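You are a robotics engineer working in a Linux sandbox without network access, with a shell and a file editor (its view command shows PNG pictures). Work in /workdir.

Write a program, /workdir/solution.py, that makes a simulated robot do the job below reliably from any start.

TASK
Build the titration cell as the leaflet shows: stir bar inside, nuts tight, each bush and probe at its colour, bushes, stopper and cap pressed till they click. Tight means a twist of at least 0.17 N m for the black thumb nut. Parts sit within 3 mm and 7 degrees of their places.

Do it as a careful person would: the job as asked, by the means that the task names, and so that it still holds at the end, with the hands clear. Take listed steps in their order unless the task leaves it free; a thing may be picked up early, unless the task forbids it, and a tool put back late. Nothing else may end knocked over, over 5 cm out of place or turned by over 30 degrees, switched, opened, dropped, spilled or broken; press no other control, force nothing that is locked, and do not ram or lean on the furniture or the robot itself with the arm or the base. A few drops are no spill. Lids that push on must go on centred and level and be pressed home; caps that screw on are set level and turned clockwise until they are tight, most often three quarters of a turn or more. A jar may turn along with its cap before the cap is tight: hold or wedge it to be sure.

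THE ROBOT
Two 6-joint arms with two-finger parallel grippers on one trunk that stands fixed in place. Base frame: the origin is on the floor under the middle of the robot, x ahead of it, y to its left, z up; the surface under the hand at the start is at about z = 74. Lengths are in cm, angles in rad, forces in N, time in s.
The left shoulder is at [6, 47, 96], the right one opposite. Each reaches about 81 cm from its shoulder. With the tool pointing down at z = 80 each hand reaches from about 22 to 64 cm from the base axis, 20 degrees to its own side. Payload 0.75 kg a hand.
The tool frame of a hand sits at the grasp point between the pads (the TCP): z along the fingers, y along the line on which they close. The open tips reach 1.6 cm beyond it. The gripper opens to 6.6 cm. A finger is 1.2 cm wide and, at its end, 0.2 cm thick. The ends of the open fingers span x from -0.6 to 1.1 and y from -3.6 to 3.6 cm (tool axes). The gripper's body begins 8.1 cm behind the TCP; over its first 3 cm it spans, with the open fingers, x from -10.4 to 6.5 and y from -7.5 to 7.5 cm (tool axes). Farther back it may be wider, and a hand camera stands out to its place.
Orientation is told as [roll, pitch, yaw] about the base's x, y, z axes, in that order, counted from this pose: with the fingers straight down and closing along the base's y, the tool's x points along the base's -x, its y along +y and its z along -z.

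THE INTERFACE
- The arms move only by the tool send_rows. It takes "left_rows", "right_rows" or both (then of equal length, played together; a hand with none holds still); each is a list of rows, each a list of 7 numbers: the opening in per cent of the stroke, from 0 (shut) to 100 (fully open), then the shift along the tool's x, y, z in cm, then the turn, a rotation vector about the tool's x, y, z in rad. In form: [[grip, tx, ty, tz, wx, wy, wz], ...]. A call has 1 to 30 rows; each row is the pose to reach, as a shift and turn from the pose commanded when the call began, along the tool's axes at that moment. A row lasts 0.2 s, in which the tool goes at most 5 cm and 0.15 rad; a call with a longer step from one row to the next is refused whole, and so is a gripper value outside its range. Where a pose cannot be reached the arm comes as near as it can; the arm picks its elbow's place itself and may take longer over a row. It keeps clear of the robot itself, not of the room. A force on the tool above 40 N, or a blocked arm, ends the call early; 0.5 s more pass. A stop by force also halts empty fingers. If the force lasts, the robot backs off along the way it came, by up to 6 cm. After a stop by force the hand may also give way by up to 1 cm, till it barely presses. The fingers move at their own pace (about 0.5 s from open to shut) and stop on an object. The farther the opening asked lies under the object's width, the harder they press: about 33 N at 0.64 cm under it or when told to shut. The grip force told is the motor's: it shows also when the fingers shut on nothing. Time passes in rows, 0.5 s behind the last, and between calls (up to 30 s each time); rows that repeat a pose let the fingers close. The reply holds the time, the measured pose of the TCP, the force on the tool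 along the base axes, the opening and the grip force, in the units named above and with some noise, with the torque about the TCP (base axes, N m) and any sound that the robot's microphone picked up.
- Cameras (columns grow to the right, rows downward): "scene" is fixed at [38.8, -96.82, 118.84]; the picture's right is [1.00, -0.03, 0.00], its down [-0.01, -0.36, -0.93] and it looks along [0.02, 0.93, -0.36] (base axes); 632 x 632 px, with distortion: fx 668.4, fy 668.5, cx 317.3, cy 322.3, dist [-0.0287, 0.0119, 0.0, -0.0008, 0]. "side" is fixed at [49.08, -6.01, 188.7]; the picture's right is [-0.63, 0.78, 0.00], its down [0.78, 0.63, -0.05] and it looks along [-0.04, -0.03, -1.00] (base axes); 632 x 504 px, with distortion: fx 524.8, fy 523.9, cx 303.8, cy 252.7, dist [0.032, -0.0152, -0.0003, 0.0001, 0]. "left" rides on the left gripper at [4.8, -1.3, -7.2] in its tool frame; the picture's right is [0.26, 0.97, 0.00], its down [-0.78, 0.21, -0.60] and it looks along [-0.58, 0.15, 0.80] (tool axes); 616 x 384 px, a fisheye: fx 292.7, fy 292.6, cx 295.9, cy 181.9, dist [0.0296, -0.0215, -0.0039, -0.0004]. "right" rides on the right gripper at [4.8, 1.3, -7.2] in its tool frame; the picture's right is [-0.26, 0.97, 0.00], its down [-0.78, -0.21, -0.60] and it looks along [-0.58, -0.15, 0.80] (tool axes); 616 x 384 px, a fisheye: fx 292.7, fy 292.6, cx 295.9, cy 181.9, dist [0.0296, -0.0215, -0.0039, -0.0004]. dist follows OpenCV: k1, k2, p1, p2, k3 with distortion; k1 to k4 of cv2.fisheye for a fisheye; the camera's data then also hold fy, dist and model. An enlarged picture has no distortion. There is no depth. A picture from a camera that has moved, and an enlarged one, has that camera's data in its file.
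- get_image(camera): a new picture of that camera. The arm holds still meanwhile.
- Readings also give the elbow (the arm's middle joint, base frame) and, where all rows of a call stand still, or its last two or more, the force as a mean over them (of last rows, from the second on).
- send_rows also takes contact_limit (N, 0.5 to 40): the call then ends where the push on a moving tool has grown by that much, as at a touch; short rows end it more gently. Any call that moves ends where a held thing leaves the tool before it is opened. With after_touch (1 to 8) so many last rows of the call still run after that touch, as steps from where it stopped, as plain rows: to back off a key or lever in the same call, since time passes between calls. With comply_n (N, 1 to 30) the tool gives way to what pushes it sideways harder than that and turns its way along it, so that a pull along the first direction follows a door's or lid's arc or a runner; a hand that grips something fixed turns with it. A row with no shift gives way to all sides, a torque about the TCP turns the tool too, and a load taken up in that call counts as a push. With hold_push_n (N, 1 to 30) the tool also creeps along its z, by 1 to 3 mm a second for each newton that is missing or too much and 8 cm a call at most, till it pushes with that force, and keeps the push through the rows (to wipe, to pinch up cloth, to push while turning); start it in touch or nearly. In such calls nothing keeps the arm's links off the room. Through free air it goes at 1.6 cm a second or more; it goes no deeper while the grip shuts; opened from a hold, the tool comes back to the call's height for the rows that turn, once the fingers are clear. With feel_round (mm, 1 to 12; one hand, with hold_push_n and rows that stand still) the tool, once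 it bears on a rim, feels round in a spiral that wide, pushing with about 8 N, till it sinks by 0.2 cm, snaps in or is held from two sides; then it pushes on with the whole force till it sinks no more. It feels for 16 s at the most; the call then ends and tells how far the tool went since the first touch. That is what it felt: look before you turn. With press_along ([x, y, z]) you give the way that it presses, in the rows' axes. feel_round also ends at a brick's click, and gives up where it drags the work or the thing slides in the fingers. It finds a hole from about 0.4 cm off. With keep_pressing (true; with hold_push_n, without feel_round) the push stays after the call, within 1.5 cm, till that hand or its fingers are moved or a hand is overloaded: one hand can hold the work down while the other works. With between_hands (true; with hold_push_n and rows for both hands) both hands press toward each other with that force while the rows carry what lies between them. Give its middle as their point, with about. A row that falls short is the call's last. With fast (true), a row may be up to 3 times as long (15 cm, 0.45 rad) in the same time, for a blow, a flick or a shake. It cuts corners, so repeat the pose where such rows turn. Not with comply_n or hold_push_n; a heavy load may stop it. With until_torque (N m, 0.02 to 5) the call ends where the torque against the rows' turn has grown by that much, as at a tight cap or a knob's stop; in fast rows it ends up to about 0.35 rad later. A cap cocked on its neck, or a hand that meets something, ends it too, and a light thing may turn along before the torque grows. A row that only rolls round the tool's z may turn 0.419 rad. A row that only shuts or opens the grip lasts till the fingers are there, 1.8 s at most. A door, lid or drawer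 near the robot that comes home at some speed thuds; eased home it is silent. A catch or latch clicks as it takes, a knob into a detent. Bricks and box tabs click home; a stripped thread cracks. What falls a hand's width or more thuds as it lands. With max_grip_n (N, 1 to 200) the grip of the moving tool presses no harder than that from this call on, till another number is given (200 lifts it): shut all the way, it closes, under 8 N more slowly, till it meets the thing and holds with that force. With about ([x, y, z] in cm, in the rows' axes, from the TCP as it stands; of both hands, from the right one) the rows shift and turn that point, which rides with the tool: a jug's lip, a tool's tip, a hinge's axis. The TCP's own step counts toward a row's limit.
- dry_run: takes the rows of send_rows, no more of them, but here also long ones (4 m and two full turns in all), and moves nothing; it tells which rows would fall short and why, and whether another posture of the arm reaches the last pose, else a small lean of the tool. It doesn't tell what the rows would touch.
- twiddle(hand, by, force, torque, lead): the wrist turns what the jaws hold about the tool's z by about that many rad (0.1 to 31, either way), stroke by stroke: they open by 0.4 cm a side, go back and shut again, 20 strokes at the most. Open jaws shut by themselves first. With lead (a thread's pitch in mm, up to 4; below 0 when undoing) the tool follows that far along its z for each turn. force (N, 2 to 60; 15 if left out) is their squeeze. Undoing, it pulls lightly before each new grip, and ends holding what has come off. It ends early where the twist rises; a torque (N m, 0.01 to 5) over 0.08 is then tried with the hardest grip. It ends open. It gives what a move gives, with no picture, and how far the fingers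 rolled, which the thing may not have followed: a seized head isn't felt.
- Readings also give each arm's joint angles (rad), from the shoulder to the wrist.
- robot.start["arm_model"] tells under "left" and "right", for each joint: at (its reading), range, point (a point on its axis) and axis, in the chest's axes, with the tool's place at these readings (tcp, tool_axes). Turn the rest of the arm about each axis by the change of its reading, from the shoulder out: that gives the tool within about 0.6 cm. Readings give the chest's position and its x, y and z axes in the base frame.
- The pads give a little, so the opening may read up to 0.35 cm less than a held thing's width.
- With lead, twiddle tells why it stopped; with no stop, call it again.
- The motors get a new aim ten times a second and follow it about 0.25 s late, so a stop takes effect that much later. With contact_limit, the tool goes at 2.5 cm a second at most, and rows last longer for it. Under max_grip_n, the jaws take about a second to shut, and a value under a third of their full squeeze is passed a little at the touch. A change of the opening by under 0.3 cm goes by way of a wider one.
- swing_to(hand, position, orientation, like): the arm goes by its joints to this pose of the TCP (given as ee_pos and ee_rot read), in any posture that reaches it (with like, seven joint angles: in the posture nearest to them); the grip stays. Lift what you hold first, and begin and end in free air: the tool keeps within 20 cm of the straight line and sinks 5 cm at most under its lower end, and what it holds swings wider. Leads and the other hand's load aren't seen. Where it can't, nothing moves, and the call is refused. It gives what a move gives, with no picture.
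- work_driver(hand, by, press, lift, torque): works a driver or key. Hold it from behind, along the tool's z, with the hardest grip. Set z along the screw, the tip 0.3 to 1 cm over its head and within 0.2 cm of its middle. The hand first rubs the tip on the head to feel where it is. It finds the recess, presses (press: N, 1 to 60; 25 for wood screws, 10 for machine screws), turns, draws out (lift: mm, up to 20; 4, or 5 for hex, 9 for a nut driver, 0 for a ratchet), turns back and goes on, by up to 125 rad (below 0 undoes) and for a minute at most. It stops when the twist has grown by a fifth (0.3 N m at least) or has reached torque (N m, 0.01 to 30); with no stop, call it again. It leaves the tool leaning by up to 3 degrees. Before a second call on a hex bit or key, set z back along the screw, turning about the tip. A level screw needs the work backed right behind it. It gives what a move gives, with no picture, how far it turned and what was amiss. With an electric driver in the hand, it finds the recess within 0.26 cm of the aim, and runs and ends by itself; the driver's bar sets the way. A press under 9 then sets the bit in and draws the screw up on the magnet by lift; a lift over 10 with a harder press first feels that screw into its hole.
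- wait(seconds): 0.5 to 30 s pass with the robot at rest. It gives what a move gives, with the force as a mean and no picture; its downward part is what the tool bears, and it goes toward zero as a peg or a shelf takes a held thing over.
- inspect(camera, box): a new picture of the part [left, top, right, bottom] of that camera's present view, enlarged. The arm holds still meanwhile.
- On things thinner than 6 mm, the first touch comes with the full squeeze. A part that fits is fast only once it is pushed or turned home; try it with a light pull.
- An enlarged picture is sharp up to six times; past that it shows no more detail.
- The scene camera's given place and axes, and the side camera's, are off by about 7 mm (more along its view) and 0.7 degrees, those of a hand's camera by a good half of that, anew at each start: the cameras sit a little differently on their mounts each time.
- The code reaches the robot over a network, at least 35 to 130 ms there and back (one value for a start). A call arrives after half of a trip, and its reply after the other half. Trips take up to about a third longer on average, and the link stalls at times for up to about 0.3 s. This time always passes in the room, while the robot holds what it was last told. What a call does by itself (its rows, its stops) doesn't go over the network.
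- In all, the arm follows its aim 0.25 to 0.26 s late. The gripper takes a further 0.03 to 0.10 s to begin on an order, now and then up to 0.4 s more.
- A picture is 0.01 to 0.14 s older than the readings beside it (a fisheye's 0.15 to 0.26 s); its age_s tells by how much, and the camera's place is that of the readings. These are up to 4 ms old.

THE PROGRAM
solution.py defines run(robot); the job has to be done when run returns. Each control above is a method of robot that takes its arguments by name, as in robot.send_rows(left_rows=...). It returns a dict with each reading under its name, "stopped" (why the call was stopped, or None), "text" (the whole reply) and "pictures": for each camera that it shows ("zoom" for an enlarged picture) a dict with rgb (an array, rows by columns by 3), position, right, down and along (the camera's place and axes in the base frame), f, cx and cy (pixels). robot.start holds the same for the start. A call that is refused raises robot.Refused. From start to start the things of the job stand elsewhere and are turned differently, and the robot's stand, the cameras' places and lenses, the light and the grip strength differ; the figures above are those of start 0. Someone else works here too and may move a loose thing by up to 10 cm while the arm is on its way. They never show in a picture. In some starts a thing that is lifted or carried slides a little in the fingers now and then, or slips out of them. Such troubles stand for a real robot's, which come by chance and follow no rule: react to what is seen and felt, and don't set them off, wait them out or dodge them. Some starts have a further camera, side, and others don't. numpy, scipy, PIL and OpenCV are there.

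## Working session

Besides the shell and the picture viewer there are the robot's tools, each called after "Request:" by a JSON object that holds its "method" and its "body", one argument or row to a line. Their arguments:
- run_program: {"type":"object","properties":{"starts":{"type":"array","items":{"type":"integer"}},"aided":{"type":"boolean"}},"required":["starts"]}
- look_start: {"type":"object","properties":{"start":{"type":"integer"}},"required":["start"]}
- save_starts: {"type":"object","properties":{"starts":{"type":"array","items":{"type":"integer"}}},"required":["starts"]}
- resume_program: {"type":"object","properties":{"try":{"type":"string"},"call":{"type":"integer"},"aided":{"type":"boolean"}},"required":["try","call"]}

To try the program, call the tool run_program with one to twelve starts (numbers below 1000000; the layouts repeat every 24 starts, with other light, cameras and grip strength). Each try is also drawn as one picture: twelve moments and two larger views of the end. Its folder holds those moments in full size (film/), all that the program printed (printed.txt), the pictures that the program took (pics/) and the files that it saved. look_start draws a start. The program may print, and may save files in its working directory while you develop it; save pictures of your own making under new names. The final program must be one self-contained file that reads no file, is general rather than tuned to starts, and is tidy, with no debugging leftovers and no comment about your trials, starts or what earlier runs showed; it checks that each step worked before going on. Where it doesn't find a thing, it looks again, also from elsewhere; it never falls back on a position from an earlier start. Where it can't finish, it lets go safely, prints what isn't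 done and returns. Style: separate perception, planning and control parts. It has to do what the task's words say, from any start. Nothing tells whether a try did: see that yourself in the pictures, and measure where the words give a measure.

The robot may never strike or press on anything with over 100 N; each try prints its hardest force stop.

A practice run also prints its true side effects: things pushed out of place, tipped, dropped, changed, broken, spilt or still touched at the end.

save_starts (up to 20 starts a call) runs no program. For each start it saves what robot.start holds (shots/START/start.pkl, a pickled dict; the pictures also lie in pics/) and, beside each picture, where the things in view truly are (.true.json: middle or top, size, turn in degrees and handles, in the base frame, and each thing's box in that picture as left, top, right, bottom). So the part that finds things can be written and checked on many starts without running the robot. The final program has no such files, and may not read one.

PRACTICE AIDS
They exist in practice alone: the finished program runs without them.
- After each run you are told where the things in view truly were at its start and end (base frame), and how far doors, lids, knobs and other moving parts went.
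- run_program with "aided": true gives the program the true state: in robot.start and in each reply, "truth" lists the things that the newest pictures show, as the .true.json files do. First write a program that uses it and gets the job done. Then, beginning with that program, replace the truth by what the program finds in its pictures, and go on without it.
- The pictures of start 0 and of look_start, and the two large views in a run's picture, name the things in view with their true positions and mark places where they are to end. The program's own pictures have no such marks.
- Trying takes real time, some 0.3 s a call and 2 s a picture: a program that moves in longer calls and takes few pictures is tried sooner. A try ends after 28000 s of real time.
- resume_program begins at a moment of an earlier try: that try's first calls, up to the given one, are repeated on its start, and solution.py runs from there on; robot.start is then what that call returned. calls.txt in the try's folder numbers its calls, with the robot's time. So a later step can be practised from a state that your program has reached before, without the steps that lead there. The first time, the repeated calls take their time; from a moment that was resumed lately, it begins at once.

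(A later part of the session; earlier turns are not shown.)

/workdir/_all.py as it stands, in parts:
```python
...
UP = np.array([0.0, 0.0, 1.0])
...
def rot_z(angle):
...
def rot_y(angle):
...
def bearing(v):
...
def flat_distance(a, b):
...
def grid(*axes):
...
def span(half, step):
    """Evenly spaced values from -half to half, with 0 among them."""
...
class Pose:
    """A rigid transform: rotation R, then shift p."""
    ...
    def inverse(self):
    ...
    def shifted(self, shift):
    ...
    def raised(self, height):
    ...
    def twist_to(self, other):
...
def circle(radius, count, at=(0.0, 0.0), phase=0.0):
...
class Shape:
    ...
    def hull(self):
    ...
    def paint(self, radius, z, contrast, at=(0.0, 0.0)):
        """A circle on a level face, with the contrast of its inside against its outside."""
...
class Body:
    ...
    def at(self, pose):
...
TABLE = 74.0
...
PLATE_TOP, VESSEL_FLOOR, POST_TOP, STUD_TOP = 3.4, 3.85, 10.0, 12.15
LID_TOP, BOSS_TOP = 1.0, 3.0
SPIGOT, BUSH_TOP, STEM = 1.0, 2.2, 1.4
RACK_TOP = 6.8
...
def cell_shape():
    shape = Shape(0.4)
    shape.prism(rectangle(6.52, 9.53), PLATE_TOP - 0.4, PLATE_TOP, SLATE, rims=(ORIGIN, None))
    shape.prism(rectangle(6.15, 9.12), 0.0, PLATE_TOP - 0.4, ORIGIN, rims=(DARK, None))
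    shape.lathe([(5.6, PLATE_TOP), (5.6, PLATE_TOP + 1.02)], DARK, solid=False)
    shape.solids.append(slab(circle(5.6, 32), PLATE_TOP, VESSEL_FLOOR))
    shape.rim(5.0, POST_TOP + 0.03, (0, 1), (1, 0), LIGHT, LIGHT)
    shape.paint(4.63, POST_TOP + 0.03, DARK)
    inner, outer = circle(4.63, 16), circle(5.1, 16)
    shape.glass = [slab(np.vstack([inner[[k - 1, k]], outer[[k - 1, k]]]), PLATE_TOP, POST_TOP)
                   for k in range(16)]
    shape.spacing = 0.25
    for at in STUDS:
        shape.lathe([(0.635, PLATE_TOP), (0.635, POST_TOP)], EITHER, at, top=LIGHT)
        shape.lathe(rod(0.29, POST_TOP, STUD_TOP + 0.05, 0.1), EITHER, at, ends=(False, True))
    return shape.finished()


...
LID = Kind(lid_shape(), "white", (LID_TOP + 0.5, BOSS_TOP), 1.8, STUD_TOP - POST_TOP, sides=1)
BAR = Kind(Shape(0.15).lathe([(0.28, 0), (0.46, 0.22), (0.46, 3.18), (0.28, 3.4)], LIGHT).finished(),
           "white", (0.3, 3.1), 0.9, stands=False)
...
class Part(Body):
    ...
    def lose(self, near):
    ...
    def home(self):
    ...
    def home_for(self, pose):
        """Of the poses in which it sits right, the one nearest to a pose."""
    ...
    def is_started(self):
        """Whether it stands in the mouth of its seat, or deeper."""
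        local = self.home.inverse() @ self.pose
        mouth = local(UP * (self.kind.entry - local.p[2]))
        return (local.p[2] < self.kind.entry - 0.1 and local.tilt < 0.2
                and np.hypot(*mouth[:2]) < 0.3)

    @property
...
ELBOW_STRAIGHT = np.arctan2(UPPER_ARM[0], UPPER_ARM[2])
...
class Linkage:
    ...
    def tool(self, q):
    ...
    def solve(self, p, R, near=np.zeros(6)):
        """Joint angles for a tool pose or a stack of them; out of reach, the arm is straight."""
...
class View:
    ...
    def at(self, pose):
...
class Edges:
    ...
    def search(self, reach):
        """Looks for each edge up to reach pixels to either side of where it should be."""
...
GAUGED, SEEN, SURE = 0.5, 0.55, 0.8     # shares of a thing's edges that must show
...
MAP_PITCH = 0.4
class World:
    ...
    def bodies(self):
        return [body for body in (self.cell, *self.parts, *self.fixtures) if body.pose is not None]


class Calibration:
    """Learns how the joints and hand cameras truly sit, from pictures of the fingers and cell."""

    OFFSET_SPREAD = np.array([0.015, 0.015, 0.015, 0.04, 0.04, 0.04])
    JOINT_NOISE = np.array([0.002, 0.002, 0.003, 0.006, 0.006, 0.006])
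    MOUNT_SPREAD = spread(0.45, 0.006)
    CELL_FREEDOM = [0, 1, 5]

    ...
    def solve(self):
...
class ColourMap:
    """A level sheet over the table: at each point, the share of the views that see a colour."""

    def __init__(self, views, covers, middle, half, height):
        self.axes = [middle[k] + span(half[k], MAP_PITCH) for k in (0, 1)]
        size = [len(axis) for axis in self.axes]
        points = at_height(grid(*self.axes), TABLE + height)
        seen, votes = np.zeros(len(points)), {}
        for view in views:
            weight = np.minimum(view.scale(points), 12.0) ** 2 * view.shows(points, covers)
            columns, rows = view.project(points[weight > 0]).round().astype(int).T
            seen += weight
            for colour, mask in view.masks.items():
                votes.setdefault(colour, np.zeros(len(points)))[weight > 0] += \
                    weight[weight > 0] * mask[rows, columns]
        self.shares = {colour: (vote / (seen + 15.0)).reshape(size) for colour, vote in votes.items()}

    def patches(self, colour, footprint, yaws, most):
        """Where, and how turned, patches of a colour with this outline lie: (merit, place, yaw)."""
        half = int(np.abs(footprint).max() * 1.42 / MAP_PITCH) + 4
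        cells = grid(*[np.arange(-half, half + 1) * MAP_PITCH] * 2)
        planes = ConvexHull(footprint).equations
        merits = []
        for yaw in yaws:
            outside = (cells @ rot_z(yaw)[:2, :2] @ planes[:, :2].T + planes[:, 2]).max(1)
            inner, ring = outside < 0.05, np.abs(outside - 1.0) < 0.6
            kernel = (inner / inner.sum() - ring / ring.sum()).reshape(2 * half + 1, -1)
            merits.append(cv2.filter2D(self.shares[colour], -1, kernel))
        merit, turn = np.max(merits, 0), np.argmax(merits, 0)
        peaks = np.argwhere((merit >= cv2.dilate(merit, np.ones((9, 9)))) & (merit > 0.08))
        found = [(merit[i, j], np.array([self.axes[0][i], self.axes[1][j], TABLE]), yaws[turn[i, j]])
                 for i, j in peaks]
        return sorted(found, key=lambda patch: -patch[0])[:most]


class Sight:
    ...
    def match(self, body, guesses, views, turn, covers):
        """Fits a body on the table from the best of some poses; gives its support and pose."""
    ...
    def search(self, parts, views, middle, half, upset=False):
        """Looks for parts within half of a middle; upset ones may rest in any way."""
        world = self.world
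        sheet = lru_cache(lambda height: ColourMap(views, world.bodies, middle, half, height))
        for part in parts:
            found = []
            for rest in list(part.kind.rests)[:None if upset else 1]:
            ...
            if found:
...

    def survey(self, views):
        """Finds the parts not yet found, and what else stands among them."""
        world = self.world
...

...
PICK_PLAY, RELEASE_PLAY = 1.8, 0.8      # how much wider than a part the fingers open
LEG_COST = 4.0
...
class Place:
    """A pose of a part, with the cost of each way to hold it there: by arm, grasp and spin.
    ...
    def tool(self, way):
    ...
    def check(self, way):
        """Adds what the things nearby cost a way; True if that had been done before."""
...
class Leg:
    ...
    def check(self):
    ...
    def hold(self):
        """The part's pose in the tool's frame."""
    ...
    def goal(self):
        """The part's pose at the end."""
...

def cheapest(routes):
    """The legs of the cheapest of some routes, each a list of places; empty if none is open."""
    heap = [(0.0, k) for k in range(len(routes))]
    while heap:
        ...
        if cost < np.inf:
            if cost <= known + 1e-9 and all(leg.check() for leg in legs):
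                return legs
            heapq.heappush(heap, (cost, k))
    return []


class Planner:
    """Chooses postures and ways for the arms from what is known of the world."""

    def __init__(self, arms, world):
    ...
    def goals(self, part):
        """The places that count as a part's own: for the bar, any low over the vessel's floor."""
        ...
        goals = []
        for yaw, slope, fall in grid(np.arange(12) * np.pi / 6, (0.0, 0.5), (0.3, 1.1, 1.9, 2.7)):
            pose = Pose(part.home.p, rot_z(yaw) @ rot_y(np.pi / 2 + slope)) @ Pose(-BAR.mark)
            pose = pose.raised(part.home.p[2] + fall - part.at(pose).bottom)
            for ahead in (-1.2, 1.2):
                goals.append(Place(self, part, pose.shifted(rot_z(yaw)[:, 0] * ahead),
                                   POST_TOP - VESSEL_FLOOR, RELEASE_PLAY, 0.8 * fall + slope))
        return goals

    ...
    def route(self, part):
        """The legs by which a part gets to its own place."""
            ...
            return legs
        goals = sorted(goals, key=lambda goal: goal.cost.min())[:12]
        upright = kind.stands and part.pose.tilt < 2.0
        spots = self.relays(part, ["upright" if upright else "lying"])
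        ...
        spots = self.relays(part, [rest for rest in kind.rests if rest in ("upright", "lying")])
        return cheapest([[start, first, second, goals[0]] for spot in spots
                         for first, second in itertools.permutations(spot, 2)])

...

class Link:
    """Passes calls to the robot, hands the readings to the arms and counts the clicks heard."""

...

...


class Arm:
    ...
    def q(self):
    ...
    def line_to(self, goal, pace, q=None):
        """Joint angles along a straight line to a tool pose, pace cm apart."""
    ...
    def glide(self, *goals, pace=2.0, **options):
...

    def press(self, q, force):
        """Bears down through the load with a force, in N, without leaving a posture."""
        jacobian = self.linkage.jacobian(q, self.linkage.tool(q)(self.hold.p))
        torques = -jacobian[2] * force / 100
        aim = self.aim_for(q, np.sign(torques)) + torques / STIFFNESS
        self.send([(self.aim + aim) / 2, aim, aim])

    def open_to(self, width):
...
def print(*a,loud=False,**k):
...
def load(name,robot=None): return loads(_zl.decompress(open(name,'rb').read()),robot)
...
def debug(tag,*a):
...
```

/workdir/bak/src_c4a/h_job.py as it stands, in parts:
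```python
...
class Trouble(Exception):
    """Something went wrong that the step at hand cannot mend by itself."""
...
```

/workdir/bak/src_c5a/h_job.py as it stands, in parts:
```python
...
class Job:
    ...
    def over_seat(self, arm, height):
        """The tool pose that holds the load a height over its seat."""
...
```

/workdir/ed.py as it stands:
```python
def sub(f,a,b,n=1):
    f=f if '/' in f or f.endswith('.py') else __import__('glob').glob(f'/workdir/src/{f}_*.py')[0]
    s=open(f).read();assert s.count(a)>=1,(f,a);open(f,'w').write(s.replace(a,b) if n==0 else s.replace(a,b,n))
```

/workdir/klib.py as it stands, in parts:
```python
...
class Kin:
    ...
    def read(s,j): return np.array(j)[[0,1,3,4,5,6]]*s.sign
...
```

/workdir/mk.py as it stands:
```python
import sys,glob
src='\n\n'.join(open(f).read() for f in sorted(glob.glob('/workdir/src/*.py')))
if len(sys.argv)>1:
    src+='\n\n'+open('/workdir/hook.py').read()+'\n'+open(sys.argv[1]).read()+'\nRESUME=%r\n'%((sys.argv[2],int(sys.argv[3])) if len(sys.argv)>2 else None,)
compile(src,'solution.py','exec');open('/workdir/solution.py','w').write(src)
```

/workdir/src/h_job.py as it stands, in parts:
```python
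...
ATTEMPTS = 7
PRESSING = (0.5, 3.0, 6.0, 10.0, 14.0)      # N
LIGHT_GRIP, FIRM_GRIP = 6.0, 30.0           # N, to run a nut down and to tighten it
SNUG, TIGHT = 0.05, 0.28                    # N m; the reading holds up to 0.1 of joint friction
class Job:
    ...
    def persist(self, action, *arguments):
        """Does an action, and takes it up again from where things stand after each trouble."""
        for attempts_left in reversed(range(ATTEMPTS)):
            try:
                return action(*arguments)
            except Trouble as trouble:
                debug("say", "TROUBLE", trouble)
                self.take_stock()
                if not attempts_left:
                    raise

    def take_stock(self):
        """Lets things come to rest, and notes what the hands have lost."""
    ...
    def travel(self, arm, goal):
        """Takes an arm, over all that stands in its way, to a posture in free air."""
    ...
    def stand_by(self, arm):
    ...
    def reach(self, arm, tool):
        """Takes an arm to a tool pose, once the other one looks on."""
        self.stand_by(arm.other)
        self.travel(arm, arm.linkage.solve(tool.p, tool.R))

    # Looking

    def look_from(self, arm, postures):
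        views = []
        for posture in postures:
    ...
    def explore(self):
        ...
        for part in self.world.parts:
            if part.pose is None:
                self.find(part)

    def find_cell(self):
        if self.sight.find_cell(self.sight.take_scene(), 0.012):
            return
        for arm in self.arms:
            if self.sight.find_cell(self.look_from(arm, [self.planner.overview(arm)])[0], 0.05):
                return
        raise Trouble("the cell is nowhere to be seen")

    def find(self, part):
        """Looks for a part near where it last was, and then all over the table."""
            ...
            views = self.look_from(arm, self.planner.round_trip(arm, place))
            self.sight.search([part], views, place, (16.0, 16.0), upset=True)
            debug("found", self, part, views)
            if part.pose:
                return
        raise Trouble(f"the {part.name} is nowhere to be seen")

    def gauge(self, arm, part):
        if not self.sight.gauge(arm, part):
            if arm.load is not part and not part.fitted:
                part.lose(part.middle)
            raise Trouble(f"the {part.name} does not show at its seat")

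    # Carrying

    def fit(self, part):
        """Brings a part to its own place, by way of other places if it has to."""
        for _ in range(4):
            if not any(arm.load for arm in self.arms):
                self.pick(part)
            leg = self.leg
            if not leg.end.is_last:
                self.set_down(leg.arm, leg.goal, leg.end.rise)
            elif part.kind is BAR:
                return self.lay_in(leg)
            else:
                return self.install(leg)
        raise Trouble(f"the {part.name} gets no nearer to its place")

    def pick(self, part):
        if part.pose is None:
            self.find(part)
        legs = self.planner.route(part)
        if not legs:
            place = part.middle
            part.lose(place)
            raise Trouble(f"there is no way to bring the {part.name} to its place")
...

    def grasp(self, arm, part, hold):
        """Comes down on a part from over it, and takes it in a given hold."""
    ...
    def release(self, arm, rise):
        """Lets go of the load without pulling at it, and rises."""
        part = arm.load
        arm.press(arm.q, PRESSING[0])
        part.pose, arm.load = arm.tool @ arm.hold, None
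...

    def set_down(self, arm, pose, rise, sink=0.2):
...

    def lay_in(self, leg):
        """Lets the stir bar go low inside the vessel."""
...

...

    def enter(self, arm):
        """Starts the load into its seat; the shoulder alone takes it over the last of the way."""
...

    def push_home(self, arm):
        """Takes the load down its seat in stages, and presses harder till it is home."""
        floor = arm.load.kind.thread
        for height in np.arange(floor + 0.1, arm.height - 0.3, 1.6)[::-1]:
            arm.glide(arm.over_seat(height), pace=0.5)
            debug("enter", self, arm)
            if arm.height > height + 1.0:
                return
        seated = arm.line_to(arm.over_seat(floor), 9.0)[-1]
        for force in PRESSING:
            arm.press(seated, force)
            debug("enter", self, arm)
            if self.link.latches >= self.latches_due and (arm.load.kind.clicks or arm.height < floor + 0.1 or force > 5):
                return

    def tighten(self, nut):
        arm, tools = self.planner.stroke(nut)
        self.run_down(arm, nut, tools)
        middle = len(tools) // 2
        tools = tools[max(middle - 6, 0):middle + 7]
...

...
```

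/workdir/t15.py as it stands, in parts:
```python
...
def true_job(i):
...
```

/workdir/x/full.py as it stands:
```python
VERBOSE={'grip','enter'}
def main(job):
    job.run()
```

```bash
cd /workdir; export OMP_NUM_THREADS=1; cat > e2.py <<'E'
from ed import sub
sub('f','''def cheapest(routes):
    """The legs of the cheapest of some routes, each a list of places; empty if none is open."""
    heap''','''def ranked(routes):
    """The legs of the open ones among some routes, each a list of places, the cheapest first."""
    heap''')
sub('f','''            if cost <= known + 1e-9 and all(leg.check() for leg in legs):
                return legs
            heapq.heappush(heap, (cost, k))
    return []
''','''            if cost <= known + 1e-9 and all(leg.check() for leg in legs):
                yield legs
            else:
                heapq.heappush(heap, (cost, k))


def cheapest(routes):
    return next(ranked(routes), [])
''')
sub('f','''        for yaw, slope, fall in grid(np.arange(12) * np.pi / 6, (0.0, 0.5), (0.3, 1.1, 1.9, 2.7)):
            pose = Pose(part.home.p, rot_z(yaw) @ rot_y(np.pi / 2 + slope)) @ Pose(-BAR.mark)
            pose = pose.raised(part.home.p[2] + fall - part.at(pose).bottom)
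            for ahead in (-1.2, 1.2):
                goals.append(Place(self, part, pose.shifted(rot_z(yaw)[:, 0] * ahead),
                                   POST_TOP - VESSEL_FLOOR, RELEASE_PLAY, 0.8 * fall + slope))
''','''        for arm, ahead, slope, fall in itertools.product(self.arms, (0.8, 1.5, 2.2), (0.0, 0.35, 0.7),
                                                         np.arange(0.3, 4.5, 0.6)):
            heading = rot_z(bearing(part.home.p - arm.linkage.shoulder))
            pose = Pose(part.home.p, heading) @ Pose([ahead, 0, 0], rot_y(np.pi / 2 + slope)) @ Pose(-BAR.mark)
            pose = pose.raised(part.home.p[2] + fall - part.at(pose).bottom)
            goals.append(Place(self, part, pose, POST_TOP - VESSEL_FLOOR, RELEASE_PLAY,
                               fall + slope + 0.3 * ahead))
''')
sub('f','''        goals = sorted(goals, key=lambda goal: goal.cost.min())[:12]
''','''        goals = [legs[0].end for legs in itertools.islice(ranked([[goal] * 2 for goal in goals]), 12)]
''')
sub('f','''        return cheapest([[start, first, second, goals[0]] for spot in spots
''','''        return cheapest([[start, first, second, goal] for spot in spots for goal in goals[:1]
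''')
E
python3 e2.py; cat > t31.py <<'E'
from t15 import *
for i in eval(sys.argv[1]):
    j=true_job(i);p=j.world.parts[0];t=time.time();legs=j.planner.route(p)
    if not legs: print(i,'NONE');continue
    l=legs[-1];g=l.goal;tool=l.end.tool(l.ways[1])
    print(i,j.world.cell.pose.p[:2],'+'.join(map(show,legs)),'cost %.1f'%sum(l.cost-LEG_COST for l in legs),'fall %.1f'%(p.at(g).bottom-p.home.p[2]),'ahead %.1f'%flat_distance(p.at(g).middle,p.home.p),'slope %.2f'%(g.tilt-np.pi/2),'lean %.0f'%np.degrees(np.pi-tool.tilt),'bend %.2f'%(l.arm.linkage.solve(tool.p,tool.R)[2]-ELBOW_STRAIGHT),'%.0fs'%(time.time()-t),flush=True)
E
(python3 t31.py "range(12)" > v/r0.txt 2>&1 &) ; python3 t31.py "range(12,24)" > v/r1.txt 2>&1; sleep 20; cat v/r0.txt v/r1.txt
```

```text
0 [48.  0.] L20+R20 cost 2.6 fall 2.1 ahead 0.8 slope 0.00 lean 20 bend 0.66 5s
1 [58. -5.] L20+R35 cost 3.2 fall 2.7 ahead 0.8 slope 0.00 lean 35 bend 0.77 1s
2 [53. -5.] R20 cost 3.4 fall 1.5 ahead 0.8 slope 0.00 lean 20 bend 0.67 1s
3 [48. -5.] L28 cost 4.0 fall 2.1 ahead 0.8 slope 0.00 lean 28 bend 0.54 0s
4 [53. -5.] L28+R20 cost 2.3 fall 2.1 ahead 0.8 slope 0.00 lean 20 bend 0.66 1s
5 [58.  0.] L42 cost 5.0 fall 3.3 ahead 0.8 slope 0.00 lean 42 bend 0.66 0s
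6 [ 48. -10.] R10 cost 3.2 fall 2.1 ahead 0.8 slope 0.00 lean 10 bend 0.78 1s
7 [48.  0.] L20 cost 2.4 fall 1.5 ahead 0.8 slope 0.00 lean 20 bend 0.67 1s
8 [ 48. -10.] R10 cost 2.4 fall 0.9 ahead 0.8 slope 0.00 lean 10 bend 0.96 1s
9 [53.  0.] R35+L28 cost 3.6 fall 2.7 ahead 0.8 slope 0.00 lean 28 bend 0.58 2s
10 [ 48. -10.] R0 cost 3.0 fall 0.9 ahead 0.8 slope 0.00 lean 0 bend 0.77 1s
11 [ 48. -10.] R10 cost 1.7 fall 0.9 ahead 0.8 slope 0.00 lean 10 bend 0.96 1s
12 [53.  0.] L28 cost 3.7 fall 2.1 ahead 0.8 slope 0.00 lean 28 bend 0.59 3s
13 [48.  0.] L20 cost 2.8 fall 1.5 ahead 0.8 slope 0.00 lean 20 bend 0.67 1s
14 [ 53. -10.] R10 cost 2.4 fall 0.9 ahead 0.8 slope 0.00 lean 10 bend 0.64 0s
15 [48. 10.] L10 cost 1.6 fall 0.9 ahead 0.8 slope 0.00 lean 10 bend 0.96 0s
16 [ 53. -10.] L20+R10 cost 1.6 fall 0.9 ahead 0.8 slope 0.00 lean 10 bend 0.64 2s
17 [48. -5.] R28+R10 cost 2.5 fall 0.9 ahead 0.8 slope 0.00 lean 10 bend 0.68 2s
18 [ 43. -10.] R35 cost 2.9 fall 0.9 ahead 0.8 slope 0.35 lean 15 bend 1.28 2s
19 [ 48. -10.] R10 cost 2.1 fall 0.9 ahead 0.8 slope 0.00 lean 10 bend 0.96 1s
20 [53. -5.] L42 cost 5.9 fall 3.3 ahead 0.8 slope 0.00 lean 42 bend 0.66 0s
21 [48.  0.] L20 cost 3.0 fall 1.5 ahead 0.8 slope 0.00 lean 20 bend 0.67 0s
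22 [48.  0.] L42 cost 2.3 fall 1.5 ahead 0.8 slope 0.35 lean 22 bend 0.71 1s
23 [43.  0.] L10 cost 3.1 fall 0.9 ahead 0.8 slope 0.00 lean 10 bend 0.64 1s
```

```bash
cd /workdir; cat > lg.py <<'E'
import sys,re
"""compact view of a dev log: python3 lg.py RUN [from-part]"""
for run in sys.argv[1:]:
    out=[];print('##',run)
    for l in open(f'/workdir/runs/{run}/dev.txt'):
        l=l.strip().replace('np.float64','')
        if l.startswith(('enter','grip','settle')): continue
        m=re.match(r'(spot|gauge)#(\d+) .*?(\[[\d. ]*\]|[\d.]+)$',l)
        if m:
            v=min(map(float,m[3].strip('[]').split()));out.append(f'{m[1][0]}{m[2]}:{v:.2f}' if v<0.7 else '');continue
        m=re.match(r'HEARD (\d+) (.*?) (send_rows|swing_to|wait|inspect|get_image) \[.(\w+)',l)
        if m: out.append(f'{m[2]}@{m[1]}' if m[2]!='snap' else 'S');continue
        m=re.match(r'leg (.*?) \[(.*)\]',l)
        if m: out.append('| '+''.join(x[0] for x in m[1].split())+' '+'+'.join(a[0].upper()+b for a,b in re.findall(r"\('(\w+)', (\d+)",m[2])));continue
        m=re.match(r'at \[(.*)\] (\w+) (\S+)',l)
        if m:
            v=list(map(float,m[1].split()));out.append('' if m[2]=='True' and m[3]=='0' and abs(v[2])<0.1 else f'at z{v[2]:.2f} {m[2][0]}{m[3]}');continue
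        m=re.match(r'\[(\d+)\] t=(\d+)',l)
        if m: out.append(f'[{m[1]}]');continue
        out.append(re.sub(r'\s+',' ',l)[:150])
    print(' '.join(x for x in out if x))
E
python3 lg.py 023_start3 | cut -c1-1500;  grep -A9 "leg orange probe" runs/023_start[03]/dev.txt | cut -c22-170
```

```text
## 023_start3
cell 0.79 [47.98 -4.91 74. ] [59] | sb L10 [73] | l L28+L35 | l L35 [119] | ob L28 S [142] | bb L42 REFUSED swing_to it found no way there; nothing moved REFUSED swing_to it found no way there; nothing moved REFUSED swing_to it found no way there; nothing moved S [168] | gb R20 S [198] | yb L42 REFUSED swing_to it found no way there; nothing moved REFUSED swing_to it found no way there; nothing moved S [225] | rb R48 S [254] | s R20 S g23:0.63 at z-0.17 T0 [278] | op R28 [305] | bp R28 g28:0.61 pop@333 S at z0.15 T0 [341] | gp R28 [373] | yp R28 [406] | rp R28 [436] | c R42 TEXT 450 ["right hand out of reach, approached as far as the arm can: row 6 (row 6: the arm can't take that pose from this posture; short by 1.3 cm an snap, pop@464 g41:0.66 at z0.34 F-1 g42:0.65 at z0.33 F-1 S at z0.22 F0 TROUBLE the cap is not in its seat | c R27 g45:0.61 at z0.22 F0 pop@525 S g47:0.69 at z0.23 F0 pop@534 at z0.35 F-1 TROUBLE the cap is not in its seat | c R27 g50:0.64 S g51:0.68 at z0.22 F0 pop@581 g52:0.65 at z0.34 F-1 pop@590 g53:0.66 at z0.33 F-2 TROUBLE the cap is not in its seat | c R27 g55:0.54 S pop@623 pop@626 g56:0.61 at z0.34 F-3 g57:0.63 at z0.34 F-3 g58:0.59 at z0.34 F-3 TROUBLE the cap is not in its seat | c R27 g60:0.52 S pop@677 g61:0.60 at z0.34 F-3 g62:0.63 at z0.33 F-3 S g63:0.66 at z0.22 F-2 TROUBLE the cap is not in its seat | c R27 g65:0.57 pop@728 S pop@734 g66:0.62 at z0.35 F-3 S at z0.23 F-2 pop@756 S pop@759 S g68:0.68 at z0.23 F-2 TROUBLE the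 cap is not in its 
xt:leg orange probe [('right', 35, np.float64(3.9))]
xt-  spot#23 orange probe 0.93
xt-   grip 1.44 [ 0.027 -0.071  0.101  0.006 -0.002  0.003]
xt-  gauge#24 orange probe [0.74 0.88 0.87 0.89]
xt-  enter h 3.13 [-0.14  0.02 -0.23 -0.6  -0.  ] F [-0.7 -0.6  2.8] T [-0.14  0.23 -0.02] w 1.45
xt-  enter h 2.39 [-0.06  0.08  0.41  0.27  0.  ] F [15.9 18.9  0.3] T [-0.14  0.26 -0.05] w 1.45
xt-  enter h 1.33 [-0.   -0.04  0.22 -0.31  0.  ] F [-5.  -4.7  3. ] T [-0.3   0.06 -0.02] w 1.45
xt-  HEARD 313 pop send_rows ['glide', 'track', 'send', '__call__']
xt-  enter h 0.07 [-0.15 -0.02  0.34  0.16  0.  ] F [1.5 1.6 4.1] T [-0.16  0.26 -0.03] w 1.45
xt-  HEARD 314 snap send_rows ['push_home', 'press', 'send', '__call__']

xt:leg orange probe [('right', 28, np.float64(3.6))]
xt-  spot#24 orange probe 0.89
xt-   grip 1.42 [-0.067 -0.071  0.062  0.004 -0.003 -0.005]
xt-  gauge#25 orange probe [0.72 0.87 0.84 0.88]
xt-  enter h 3.11 [ 0.05 -0.06 -0.37 -0.21  0.  ] F [-5.4 -5.5  1.5] T [-0.03 -0.09 -0.01] w 1.44
xt-  enter h 2.46 [-0.06 -0.05 -0.39  0.06  0.  ] F [3.  2.7 4.9] T [-0.1   0.16 -0.02] w 1.44
xt-  enter h 1.82 [-0.06 -0.04 -0.36  0.04  0.  ] F [1.2 1.9 4.5] T [-0.1   0.18 -0.03] w 1.44
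xt-  enter h 0.08 [-0.02 -0.02 -0.25 -0.06  0.  ] F [2.  2.8 6.7] T [-0.2   0.22  0.  ] w 1.44
xt-  enter h 0.08 [-0.    0.01 -0.16 -0.14 -0.  ] F [-3.2 -4.5  4.1] T [ 0.16 -0.01  0.01] w 1.44
xt-  gauge#26 orange probe [0.83 0.82 0.8  0.82]
```

```bash
cd /workdir; sed -n '/leg cap/,$p' runs/023_start3/dev.txt | head -58 | cut -c1-330 | sed 's/send_rows//; s/, .send., .__call__.//'
```

```text
leg cap [('right', 42, np.float64(3.8))]
  spot#39 cap 0.89
   grip 2.06 [ 0.08   0.07   0.009 -0.003 -0.006 -0.006]
  TEXT 450 ["right hand out of reach, approached as far as the arm can: row 6 (row 6: the arm can't take that pose from this posture; short by 1.3 cm and 0.017 rad)"]
  gauge#40 cap [0.98 0.78 0.77 0.79]
  enter h 1.07 [-0.14  0.01 -0.38  0.73  0.  ] F [-1.8 -2.8  3.6] T [ 0.22 -0.06 -0.02] w 2.06
  enter h 0.49 [-0.12 -0.04 -0.27  0.38  0.  ] F [ 0.4 -0.2  4.3] T [-0.23  0.18  0.  ] w 2.06
  enter h 0.37 [-0.07 -0.02 -0.18  0.25  0.  ] F [2.7 2.5 6.8] T [ 0.04  0.09 -0.03] w 2.06
  enter h 0.36 [-0.07 -0.02 -0.18  0.27  0.  ] F [2.  2.  7.6] T [-0.15  0.23 -0.03] w 2.06
  enter h 0.34 [-0.06 -0.03 -0.17  0.31  0.  ] F [ 1.6  2.  10.3] T [ 0.04  0.11 -0.04] w 2.06
  HEARD 464 snap, pop  ['push_home', 'press']
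  enter h 0.22 [ 0.    0.04  0.08  0.07 -0.  ] F [ 0.7  2.1 12.5] T [-0.02 -0.08 -0.02] w 2.06
  enter h 0.16 [ 0.04  0.12 -0.   -0.31  0.  ] F [ 4.3  2.3 16.8] T [ 0.25 -0.11  0.  ] w 2.06
  enter h -0.21 [ 0.26  0.26  0.59 -0.8  -0.  ] F [ 3.   4.  20.9] T [-0.03 -0.07  0.01] w 2.08
  gauge#41 cap [0.96 0.69 0.76 0.66]
  at [-0.07 -0.05  0.34 -0.    0.01] False -1
   grip 2.1 [-0.041  0.042 -0.027 -0.002 -0.004 -0.   ]
  enter h 0.25 [-0.06  0.   -0.29  0.06  0.  ] F [3.7 3.6 8. ] T [-0.14  0.27 -0.03] w 2.1
  enter h 0.24 [-0.04  0.03 -0.17  0.06  0.  ] F [-3.1 -2.5  8. ] T [ 0.13 -0.23  0.09] w 2.1
  enter h 0.23 [-0.02  0.07 -0.07 -0.    0.  ] F [ 1.6  0.7 12.3] T [ 0.31 -0.14  0.03] w 2.1
  enter h 0.16 [ 0.04  0.16  0.21 -0.26 -0.  ] F [-1.9 -2.  16.2] T [ 0.18 -0.21  0.04] w 2.09
  enter h -0.20 [ 0.16  0.3   0.69 -0.77 -0.  ] F [ 3.3  2.3 20.8] T [ 0.09 -0.02 -0.06] w 2.1
  gauge#42 cap [0.96 0.67 0.7  0.65]
  at [-0.07 -0.03  0.33 -0.01  0.01] False -1
   grip 2.1 [ 0.007 -0.013  0.032 -0.005 -0.002 -0.001]
  HEARD 486 snap  ['push_home', 'press']
  enter h 0.22 [-0.02 -0.03  0.07  0.1  -0.  ] F [1.3 1.3 7.2] T [-0.17  0.23 -0.06] w 2.1
  gauge#43 cap [0.95 0.76 0.82 0.74]
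  at [-0.01  0.    0.22 -0.    0.01] False 0
TROUBLE the cap is not in its seat
leg cap [('right', 27, np.float64(3.6))]
  spot#44 cap 0.97
   grip 2.09 [-0.032 -0.02   0.027  0.001 -0.001 -0.   ]
  gauge#45 cap [0.97 0.65 0.7  0.61]
  enter h 0.89 [-0.02  0.01  0.03 -0.06 -0.  ] F [-2.  -2.6  2.2] T [-0.08  0.23 -0.02] w 2.09
  enter h 0.23 [-0.07 -0.02 -0.2   0.19  0.  ] F [1.9 2.  5.7] T [-0.18  0.24  0.  ] w 2.09
  enter h 0.23 [-0.06 -0.01 -0.31  0.09  0.  ] F [-2.4 -3.3  6. ] T [ 0.12 -0.32  0.05] w 2.09
  gauge#46 cap [0.95 0.74 0.78 0.71]
  at [ 0.02 -0.03  0.22 -0.    0.  ] False 0
   grip 2.09 [-0.019 -0.087  0.152 -0.008 -0.002  0.001]
  HEARD 525 pop  ['push_home', 'press']
  enter h 0.12 [-0.04 -0.08 -0.17 -0.03  0.  ] F [7.3 6.6 8.1] T [-0.15  0.15  0.  ] w 2.07
  HEARD 526 snap  ['push_home', 'press']
  enter h 0.12 [-0.02 -0.05 -0.24  0.    0.  ] F [ 5.7  7.2 11.2] T [-0.22  0.07 -0.01] w 2.07
  gauge#47 cap [0.95 0.71 0.74 0.69]
  at [-0.02  0.    0.23 -0.    0.  ] False 0
   grip 2.08 [ 0.048 -0.062 -0.094  0.003  0.003 -0.005]
  HEARD 534 pop  ['push_home', 'press']
  enter h 0.16 [-0.11 -0.15 -0.15  0.28  0.  ] F [2.3 3.9 7.7] T [ 0.   -0.13  0.01] w 2.08
  enter h 0.15 [-0.07 -0.1  -0.07  0.24  0.  ] F [3.2 2.9 9.4] T [ 0.22 -0.08  0.  ] w 2.08
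  enter h 0.13 [-0.02 -0.04  0.    0.1  -0.  ] F [ 9.5  9.2 14.3] T [ 0.02  0.06 -0.05] w 2.08
  enter h 0.12 [ 0.06  0.07  0.18 -0.02 -0.  ] F [ 1.9  2.1 16.6] T [ 0.2  -0.08  0.  ] w 2.08
  enter h -0.44 [ 0.32  0.31  0.79 -0.92 -0.  ] F [ 1.8  2.4 18.6] T [ 0.1  -0.18  0.01] w 2.09
  gauge#48 cap [0.96 0.7  0.71 0.7 ]
  at [-0.01 -0.01  0.35 -0.    0.01] False -1
TROUBLE the cap is not in its seat
leg cap [('right', 27, np.float64(3.6))]
  spot#49 cap 0.95
```

```bash
cd /workdir; export OMP_NUM_THREADS=1; cat > e2.py <<'E'
from ed import sub
import re
# --- things
sub('b','''        local = self.home.inverse() @ self.pose
        mouth''','''        local = self.home.inverse() @ self.pose
        if self.kind is BAR:
            middle = local(BAR.mark)
            return np.hypot(*middle[:2]) < VESSEL_RADIUS and middle[2] < 1.0
        mouth''')
sub('b','''LID_TOP, BOSS_TOP = 1.0, 3.0
''','''VESSEL_RADIUS = 4.63
LID_TOP, BOSS_TOP = 1.0, 3.0
''')
sub('b','shape.paint(4.63,','shape.paint(VESSEL_RADIUS,')
sub('b','circle(4.63, 16)','circle(VESSEL_RADIUS, 16)')
# --- perception
sub('e','''        return [body for body in (self.cell, *self.parts, *self.fixtures) if body.pose is not None]
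''','''        return [body for body in (self.cell, *self.parts, *self.fixtures) if body.pose is not None]

    @property
    def shelves(self):
        """The level faces over the table on which a part may come to lie: middle and half size."""
        cell = self.cell.pose
        return [(cell(UP * VESSEL_FLOOR), (VESSEL_RADIUS,) * 2), (cell(UP * PLATE_TOP), (6.5, 9.5)),
                *((part.pose(UP * LID_TOP), (9.0, 9.0)) for part in self.parts if part.kind is LID and part.pose),
                *((body.pose.p * [1, 1, 0] + UP * body.top, (body.shape.hull.radius,) * 2) for body in self.fixtures)]
''')
sub('e','''    """A level sheet over the table: at each point''','''    """A level sheet at a height over a face: at each point''')
sub('e','''        self.axes = [middle[k] + span(half[k], MAP_PITCH) for k in (0, 1)]''','''        self.axes, self.floor = [middle[k] + span(half[k], MAP_PITCH) for k in (0, 1)], middle[2]''')
sub('e','TABLE + height)','self.floor + height)')
sub('e','self.axes[1][j], TABLE])','self.axes[1][j], self.floor])')
sub('e','''        """Looks for parts within half of a middle; upset ones may rest in any way."""''','''        """Looks for parts on the level of a middle, within half of it; upset ones may rest in any way."""''')
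sub('e','''    def survey(self, views):''','''    def retrieve(self, part, views, place):
        """Looks for a lost part in its seat, on the table round a place and on what stands there."""
        if part.kind is not BAR and part.host.pose and part.last_seen is not None:
            share, pose = self.match(part, [part.home.raised(part.kind.thread)], views, 0.0, self.world.bodies)
            if share > SURE and flat_distance(pose.p, part.home.p) < 0.6:
                part.pose = part.home.raised(part.kind.thread)
        for middle, half in [(place, (16.0, 16.0)), *self.world.shelves]:
            if part.pose is None and flat_distance(middle, place) < 16.0:
                self.search([part], views, middle, half, upset=True)

    def survey(self, views):''')
# --- control
sub('g','''    def press(self, q, force):
        """Bears down through the load with a force, in N, without leaving a posture."""
        jacobian = self.linkage.jacobian(q, self.linkage.tool(q)(self.hold.p))
        torques = -jacobian[2] * force / 100
''','''    def press(self, q, force, outward=0.0):
        """Bears down and outward through the load with forces, in N, without leaving a posture."""
        jacobian = self.linkage.jacobian(q, self.linkage.tool(q)(self.hold.p))
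        torques = rot_z(q[0]) @ [outward, 0.0, -force] @ jacobian[:3] / 100
''')
sub('g','''class Link:''','''class Loss(Trouble):
    """A thing is nowhere to be seen."""


class Link:''')
# --- job
s=open('src/h_job.py').read()
a=s.index('    def gauge(self, arm, part):');b=s.index('    def pick(self, part):')
s=s[:a]+'''    def gauge(self, arm, part):
        if not self.sight.gauge(arm, part):
            if arm.load is not part and not part.fitted:
                part.lose(part.middle)
            raise Trouble(f"the {part.name} does not show at its seat")

    # Carrying

    def fit(self, part):
        """Brings a part to its own place, by way of other places if it has to."""
        for _ in range(MOVES):
            if any(arm.load for arm in self.arms):
                self.deliver(self.leg)
            elif part.pose is None:
                self.find(part)
            elif not part.is_started:
                self.pick(part)
            elif part.kind is BAR or self.secure(self.leg):
                part.fitted = True
                return
        raise Trouble(f"the {part.name} gets no nearer to its place")

'''+s[b:]
s=s.replace('''        if part.pose is None:
            self.find(part)
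        legs = self.planner.route(part)
        if not legs:
            place = part.middle
            part.lose(place)
''','''        legs = self.planner.route(part)
        if not legs:
            part.lose(part.middle)
''')
a=s.index('    def lay_in(self, leg):');b=s.index('    def enter(self, arm):')
s=s[:a]+'''    def deliver(self, leg):
        """Takes the load to the end of a leg, and lets go of it there."""
        arm, part = leg.arm, leg.arm.load
        if not leg.end.is_last:
            self.set_down(arm, leg.goal, leg.end.rise)
        elif part.kind is BAR:
            self.set_down(arm, leg.goal, leg.end.rise, sink=0.0)
            part.lose(part.home.p)
        else:
            self.reach(arm, (leg.goal @ arm.hold.inverse()).raised(leg.end.rise))
            self.gauge(arm, part)
            self.enter(arm)
            self.push_home(arm)

    # Fitting

    def secure(self, leg):
        """Checks a part in its seat, and presses it anew till it is seen and heard to be home."""
        arm, part = leg.arm, leg.end.part
        self.reach(arm, (part.pose @ leg.hold.inverse()).raised(STANDOFF))
        for presses_left in reversed(range(4)):
            self.gauge(arm, part)
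            debug("say", "  at", part.home_for(part.pose).twist_to(part.pose)[:5], part.is_down, self.link.latches - self.latches_due)
            if part.is_down and (self.link.latches >= self.latches_due or not presses_left):
                part.pose = part.pose if part.host is self.world.cell else part.home_for(part.pose)
                return True
            if not part.is_started:
                return False
            if presses_left:
                arm.open_to(part.kind.width + RELEASE_PLAY)
                self.grasp(arm, part, leg.hold)
                self.push_home(arm)
        raise Trouble(f"the {part.name} does not go home")

'''+s[b:]
a=s.index('    def push_home(self, arm):');b=s.index('    def tighten(self, nut):')
s=s[:a]+'''    def push_home(self, arm):
        """Takes the load down its seat in stages, presses it till it is home, and lets go."""
        kind = arm.load.kind
        for height in np.arange(kind.thread + 0.1, arm.height - 0.3, 1.6)[::-1]:
            arm.glide(arm.over_seat(height), pace=0.5)
            debug("enter", self, arm)
            if arm.height > height + 1.0:
                break
        else:
            seated = arm.line_to(arm.over_seat(kind.thread), 9.0)[-1]
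            for force, outward in PRESSING:
                arm.press(seated, force, outward)
                debug("enter", self, arm)
                if self.link.latches >= self.latches_due and (
                        kind.clicks or arm.height < kind.thread + 0.1 or force > 5):
                    break
        self.release(arm, STANDOFF)

'''+s[b:]
s=s.replace('''PRESSING = (0.5, 3.0, 6.0, 10.0, 14.0)      # N
''','''MOVES = 12                  # how many carries and looks one attempt at a part may take
STANDOFF = 2.5              # how far the fingers rise off a part that they have fitted
# Forces in N, downward and outward: rising, and then rocking to free what jams.
PRESSING = [(0.5, 0), (3, 0), (6, 0), (6, -3), (6, 3), (6, -6), (6, 6), (10, 0), (10, -4), (10, 4)]
''')
s=s.replace('arm.press(arm.q, PRESSING[0])','arm.press(arm.q, *PRESSING[0])')
s=s.replace('''        self.stand_by(arm.other)
        self.travel(arm, arm.linkage.solve(tool.p, tool.R))
''','''        self.stand_by(arm.other)
        twist = np.abs(arm.tool.twist_to(tool))
        if max(twist[:2]) > 1.5 or max(twist[3:]) > 0.2:
            self.travel(arm, arm.linkage.solve(tool.p, tool.R))
        elif twist[2] > 1.0:
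            arm.glide(arm.tool.raised(tool.p[2] - arm.tool.p[2]))
''')
s=s.replace('''            self.sight.search([part], views, place, (16.0, 16.0), upset=True)
''','''            self.sight.retrieve(part, views, place)
''')
s=s.replace('''        raise Trouble(f"the {part.name} is nowhere to be seen")''','''        raise Loss(f"the {part.name} is nowhere to be seen")''')
s=s.replace('''        raise Trouble("the cell is nowhere to be seen")''','''        raise Loss("the cell is nowhere to be seen")''')
s=s.replace('''        for attempts_left in reversed(range(ATTEMPTS)):
            try:
                return action(*arguments)
            except Trouble as trouble:
                debug("say", "TROUBLE", trouble)
                self.take_stock()
                if not attempts_left:
                    raise
''','''        patience = ATTEMPTS
        while True:
            try:
                return action(*arguments)
            except Trouble as trouble:
                debug("say", "TROUBLE", trouble)
                self.take_stock()
                patience -= ATTEMPTS / 2 if isinstance(trouble, Loss) else 1
                if patience <= 0:
                    raise
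''')
open('src/h_job.py','w').write(s)
E
python3 e2.py; python3 mk.py x/full.py
```

```text
(no output)
```

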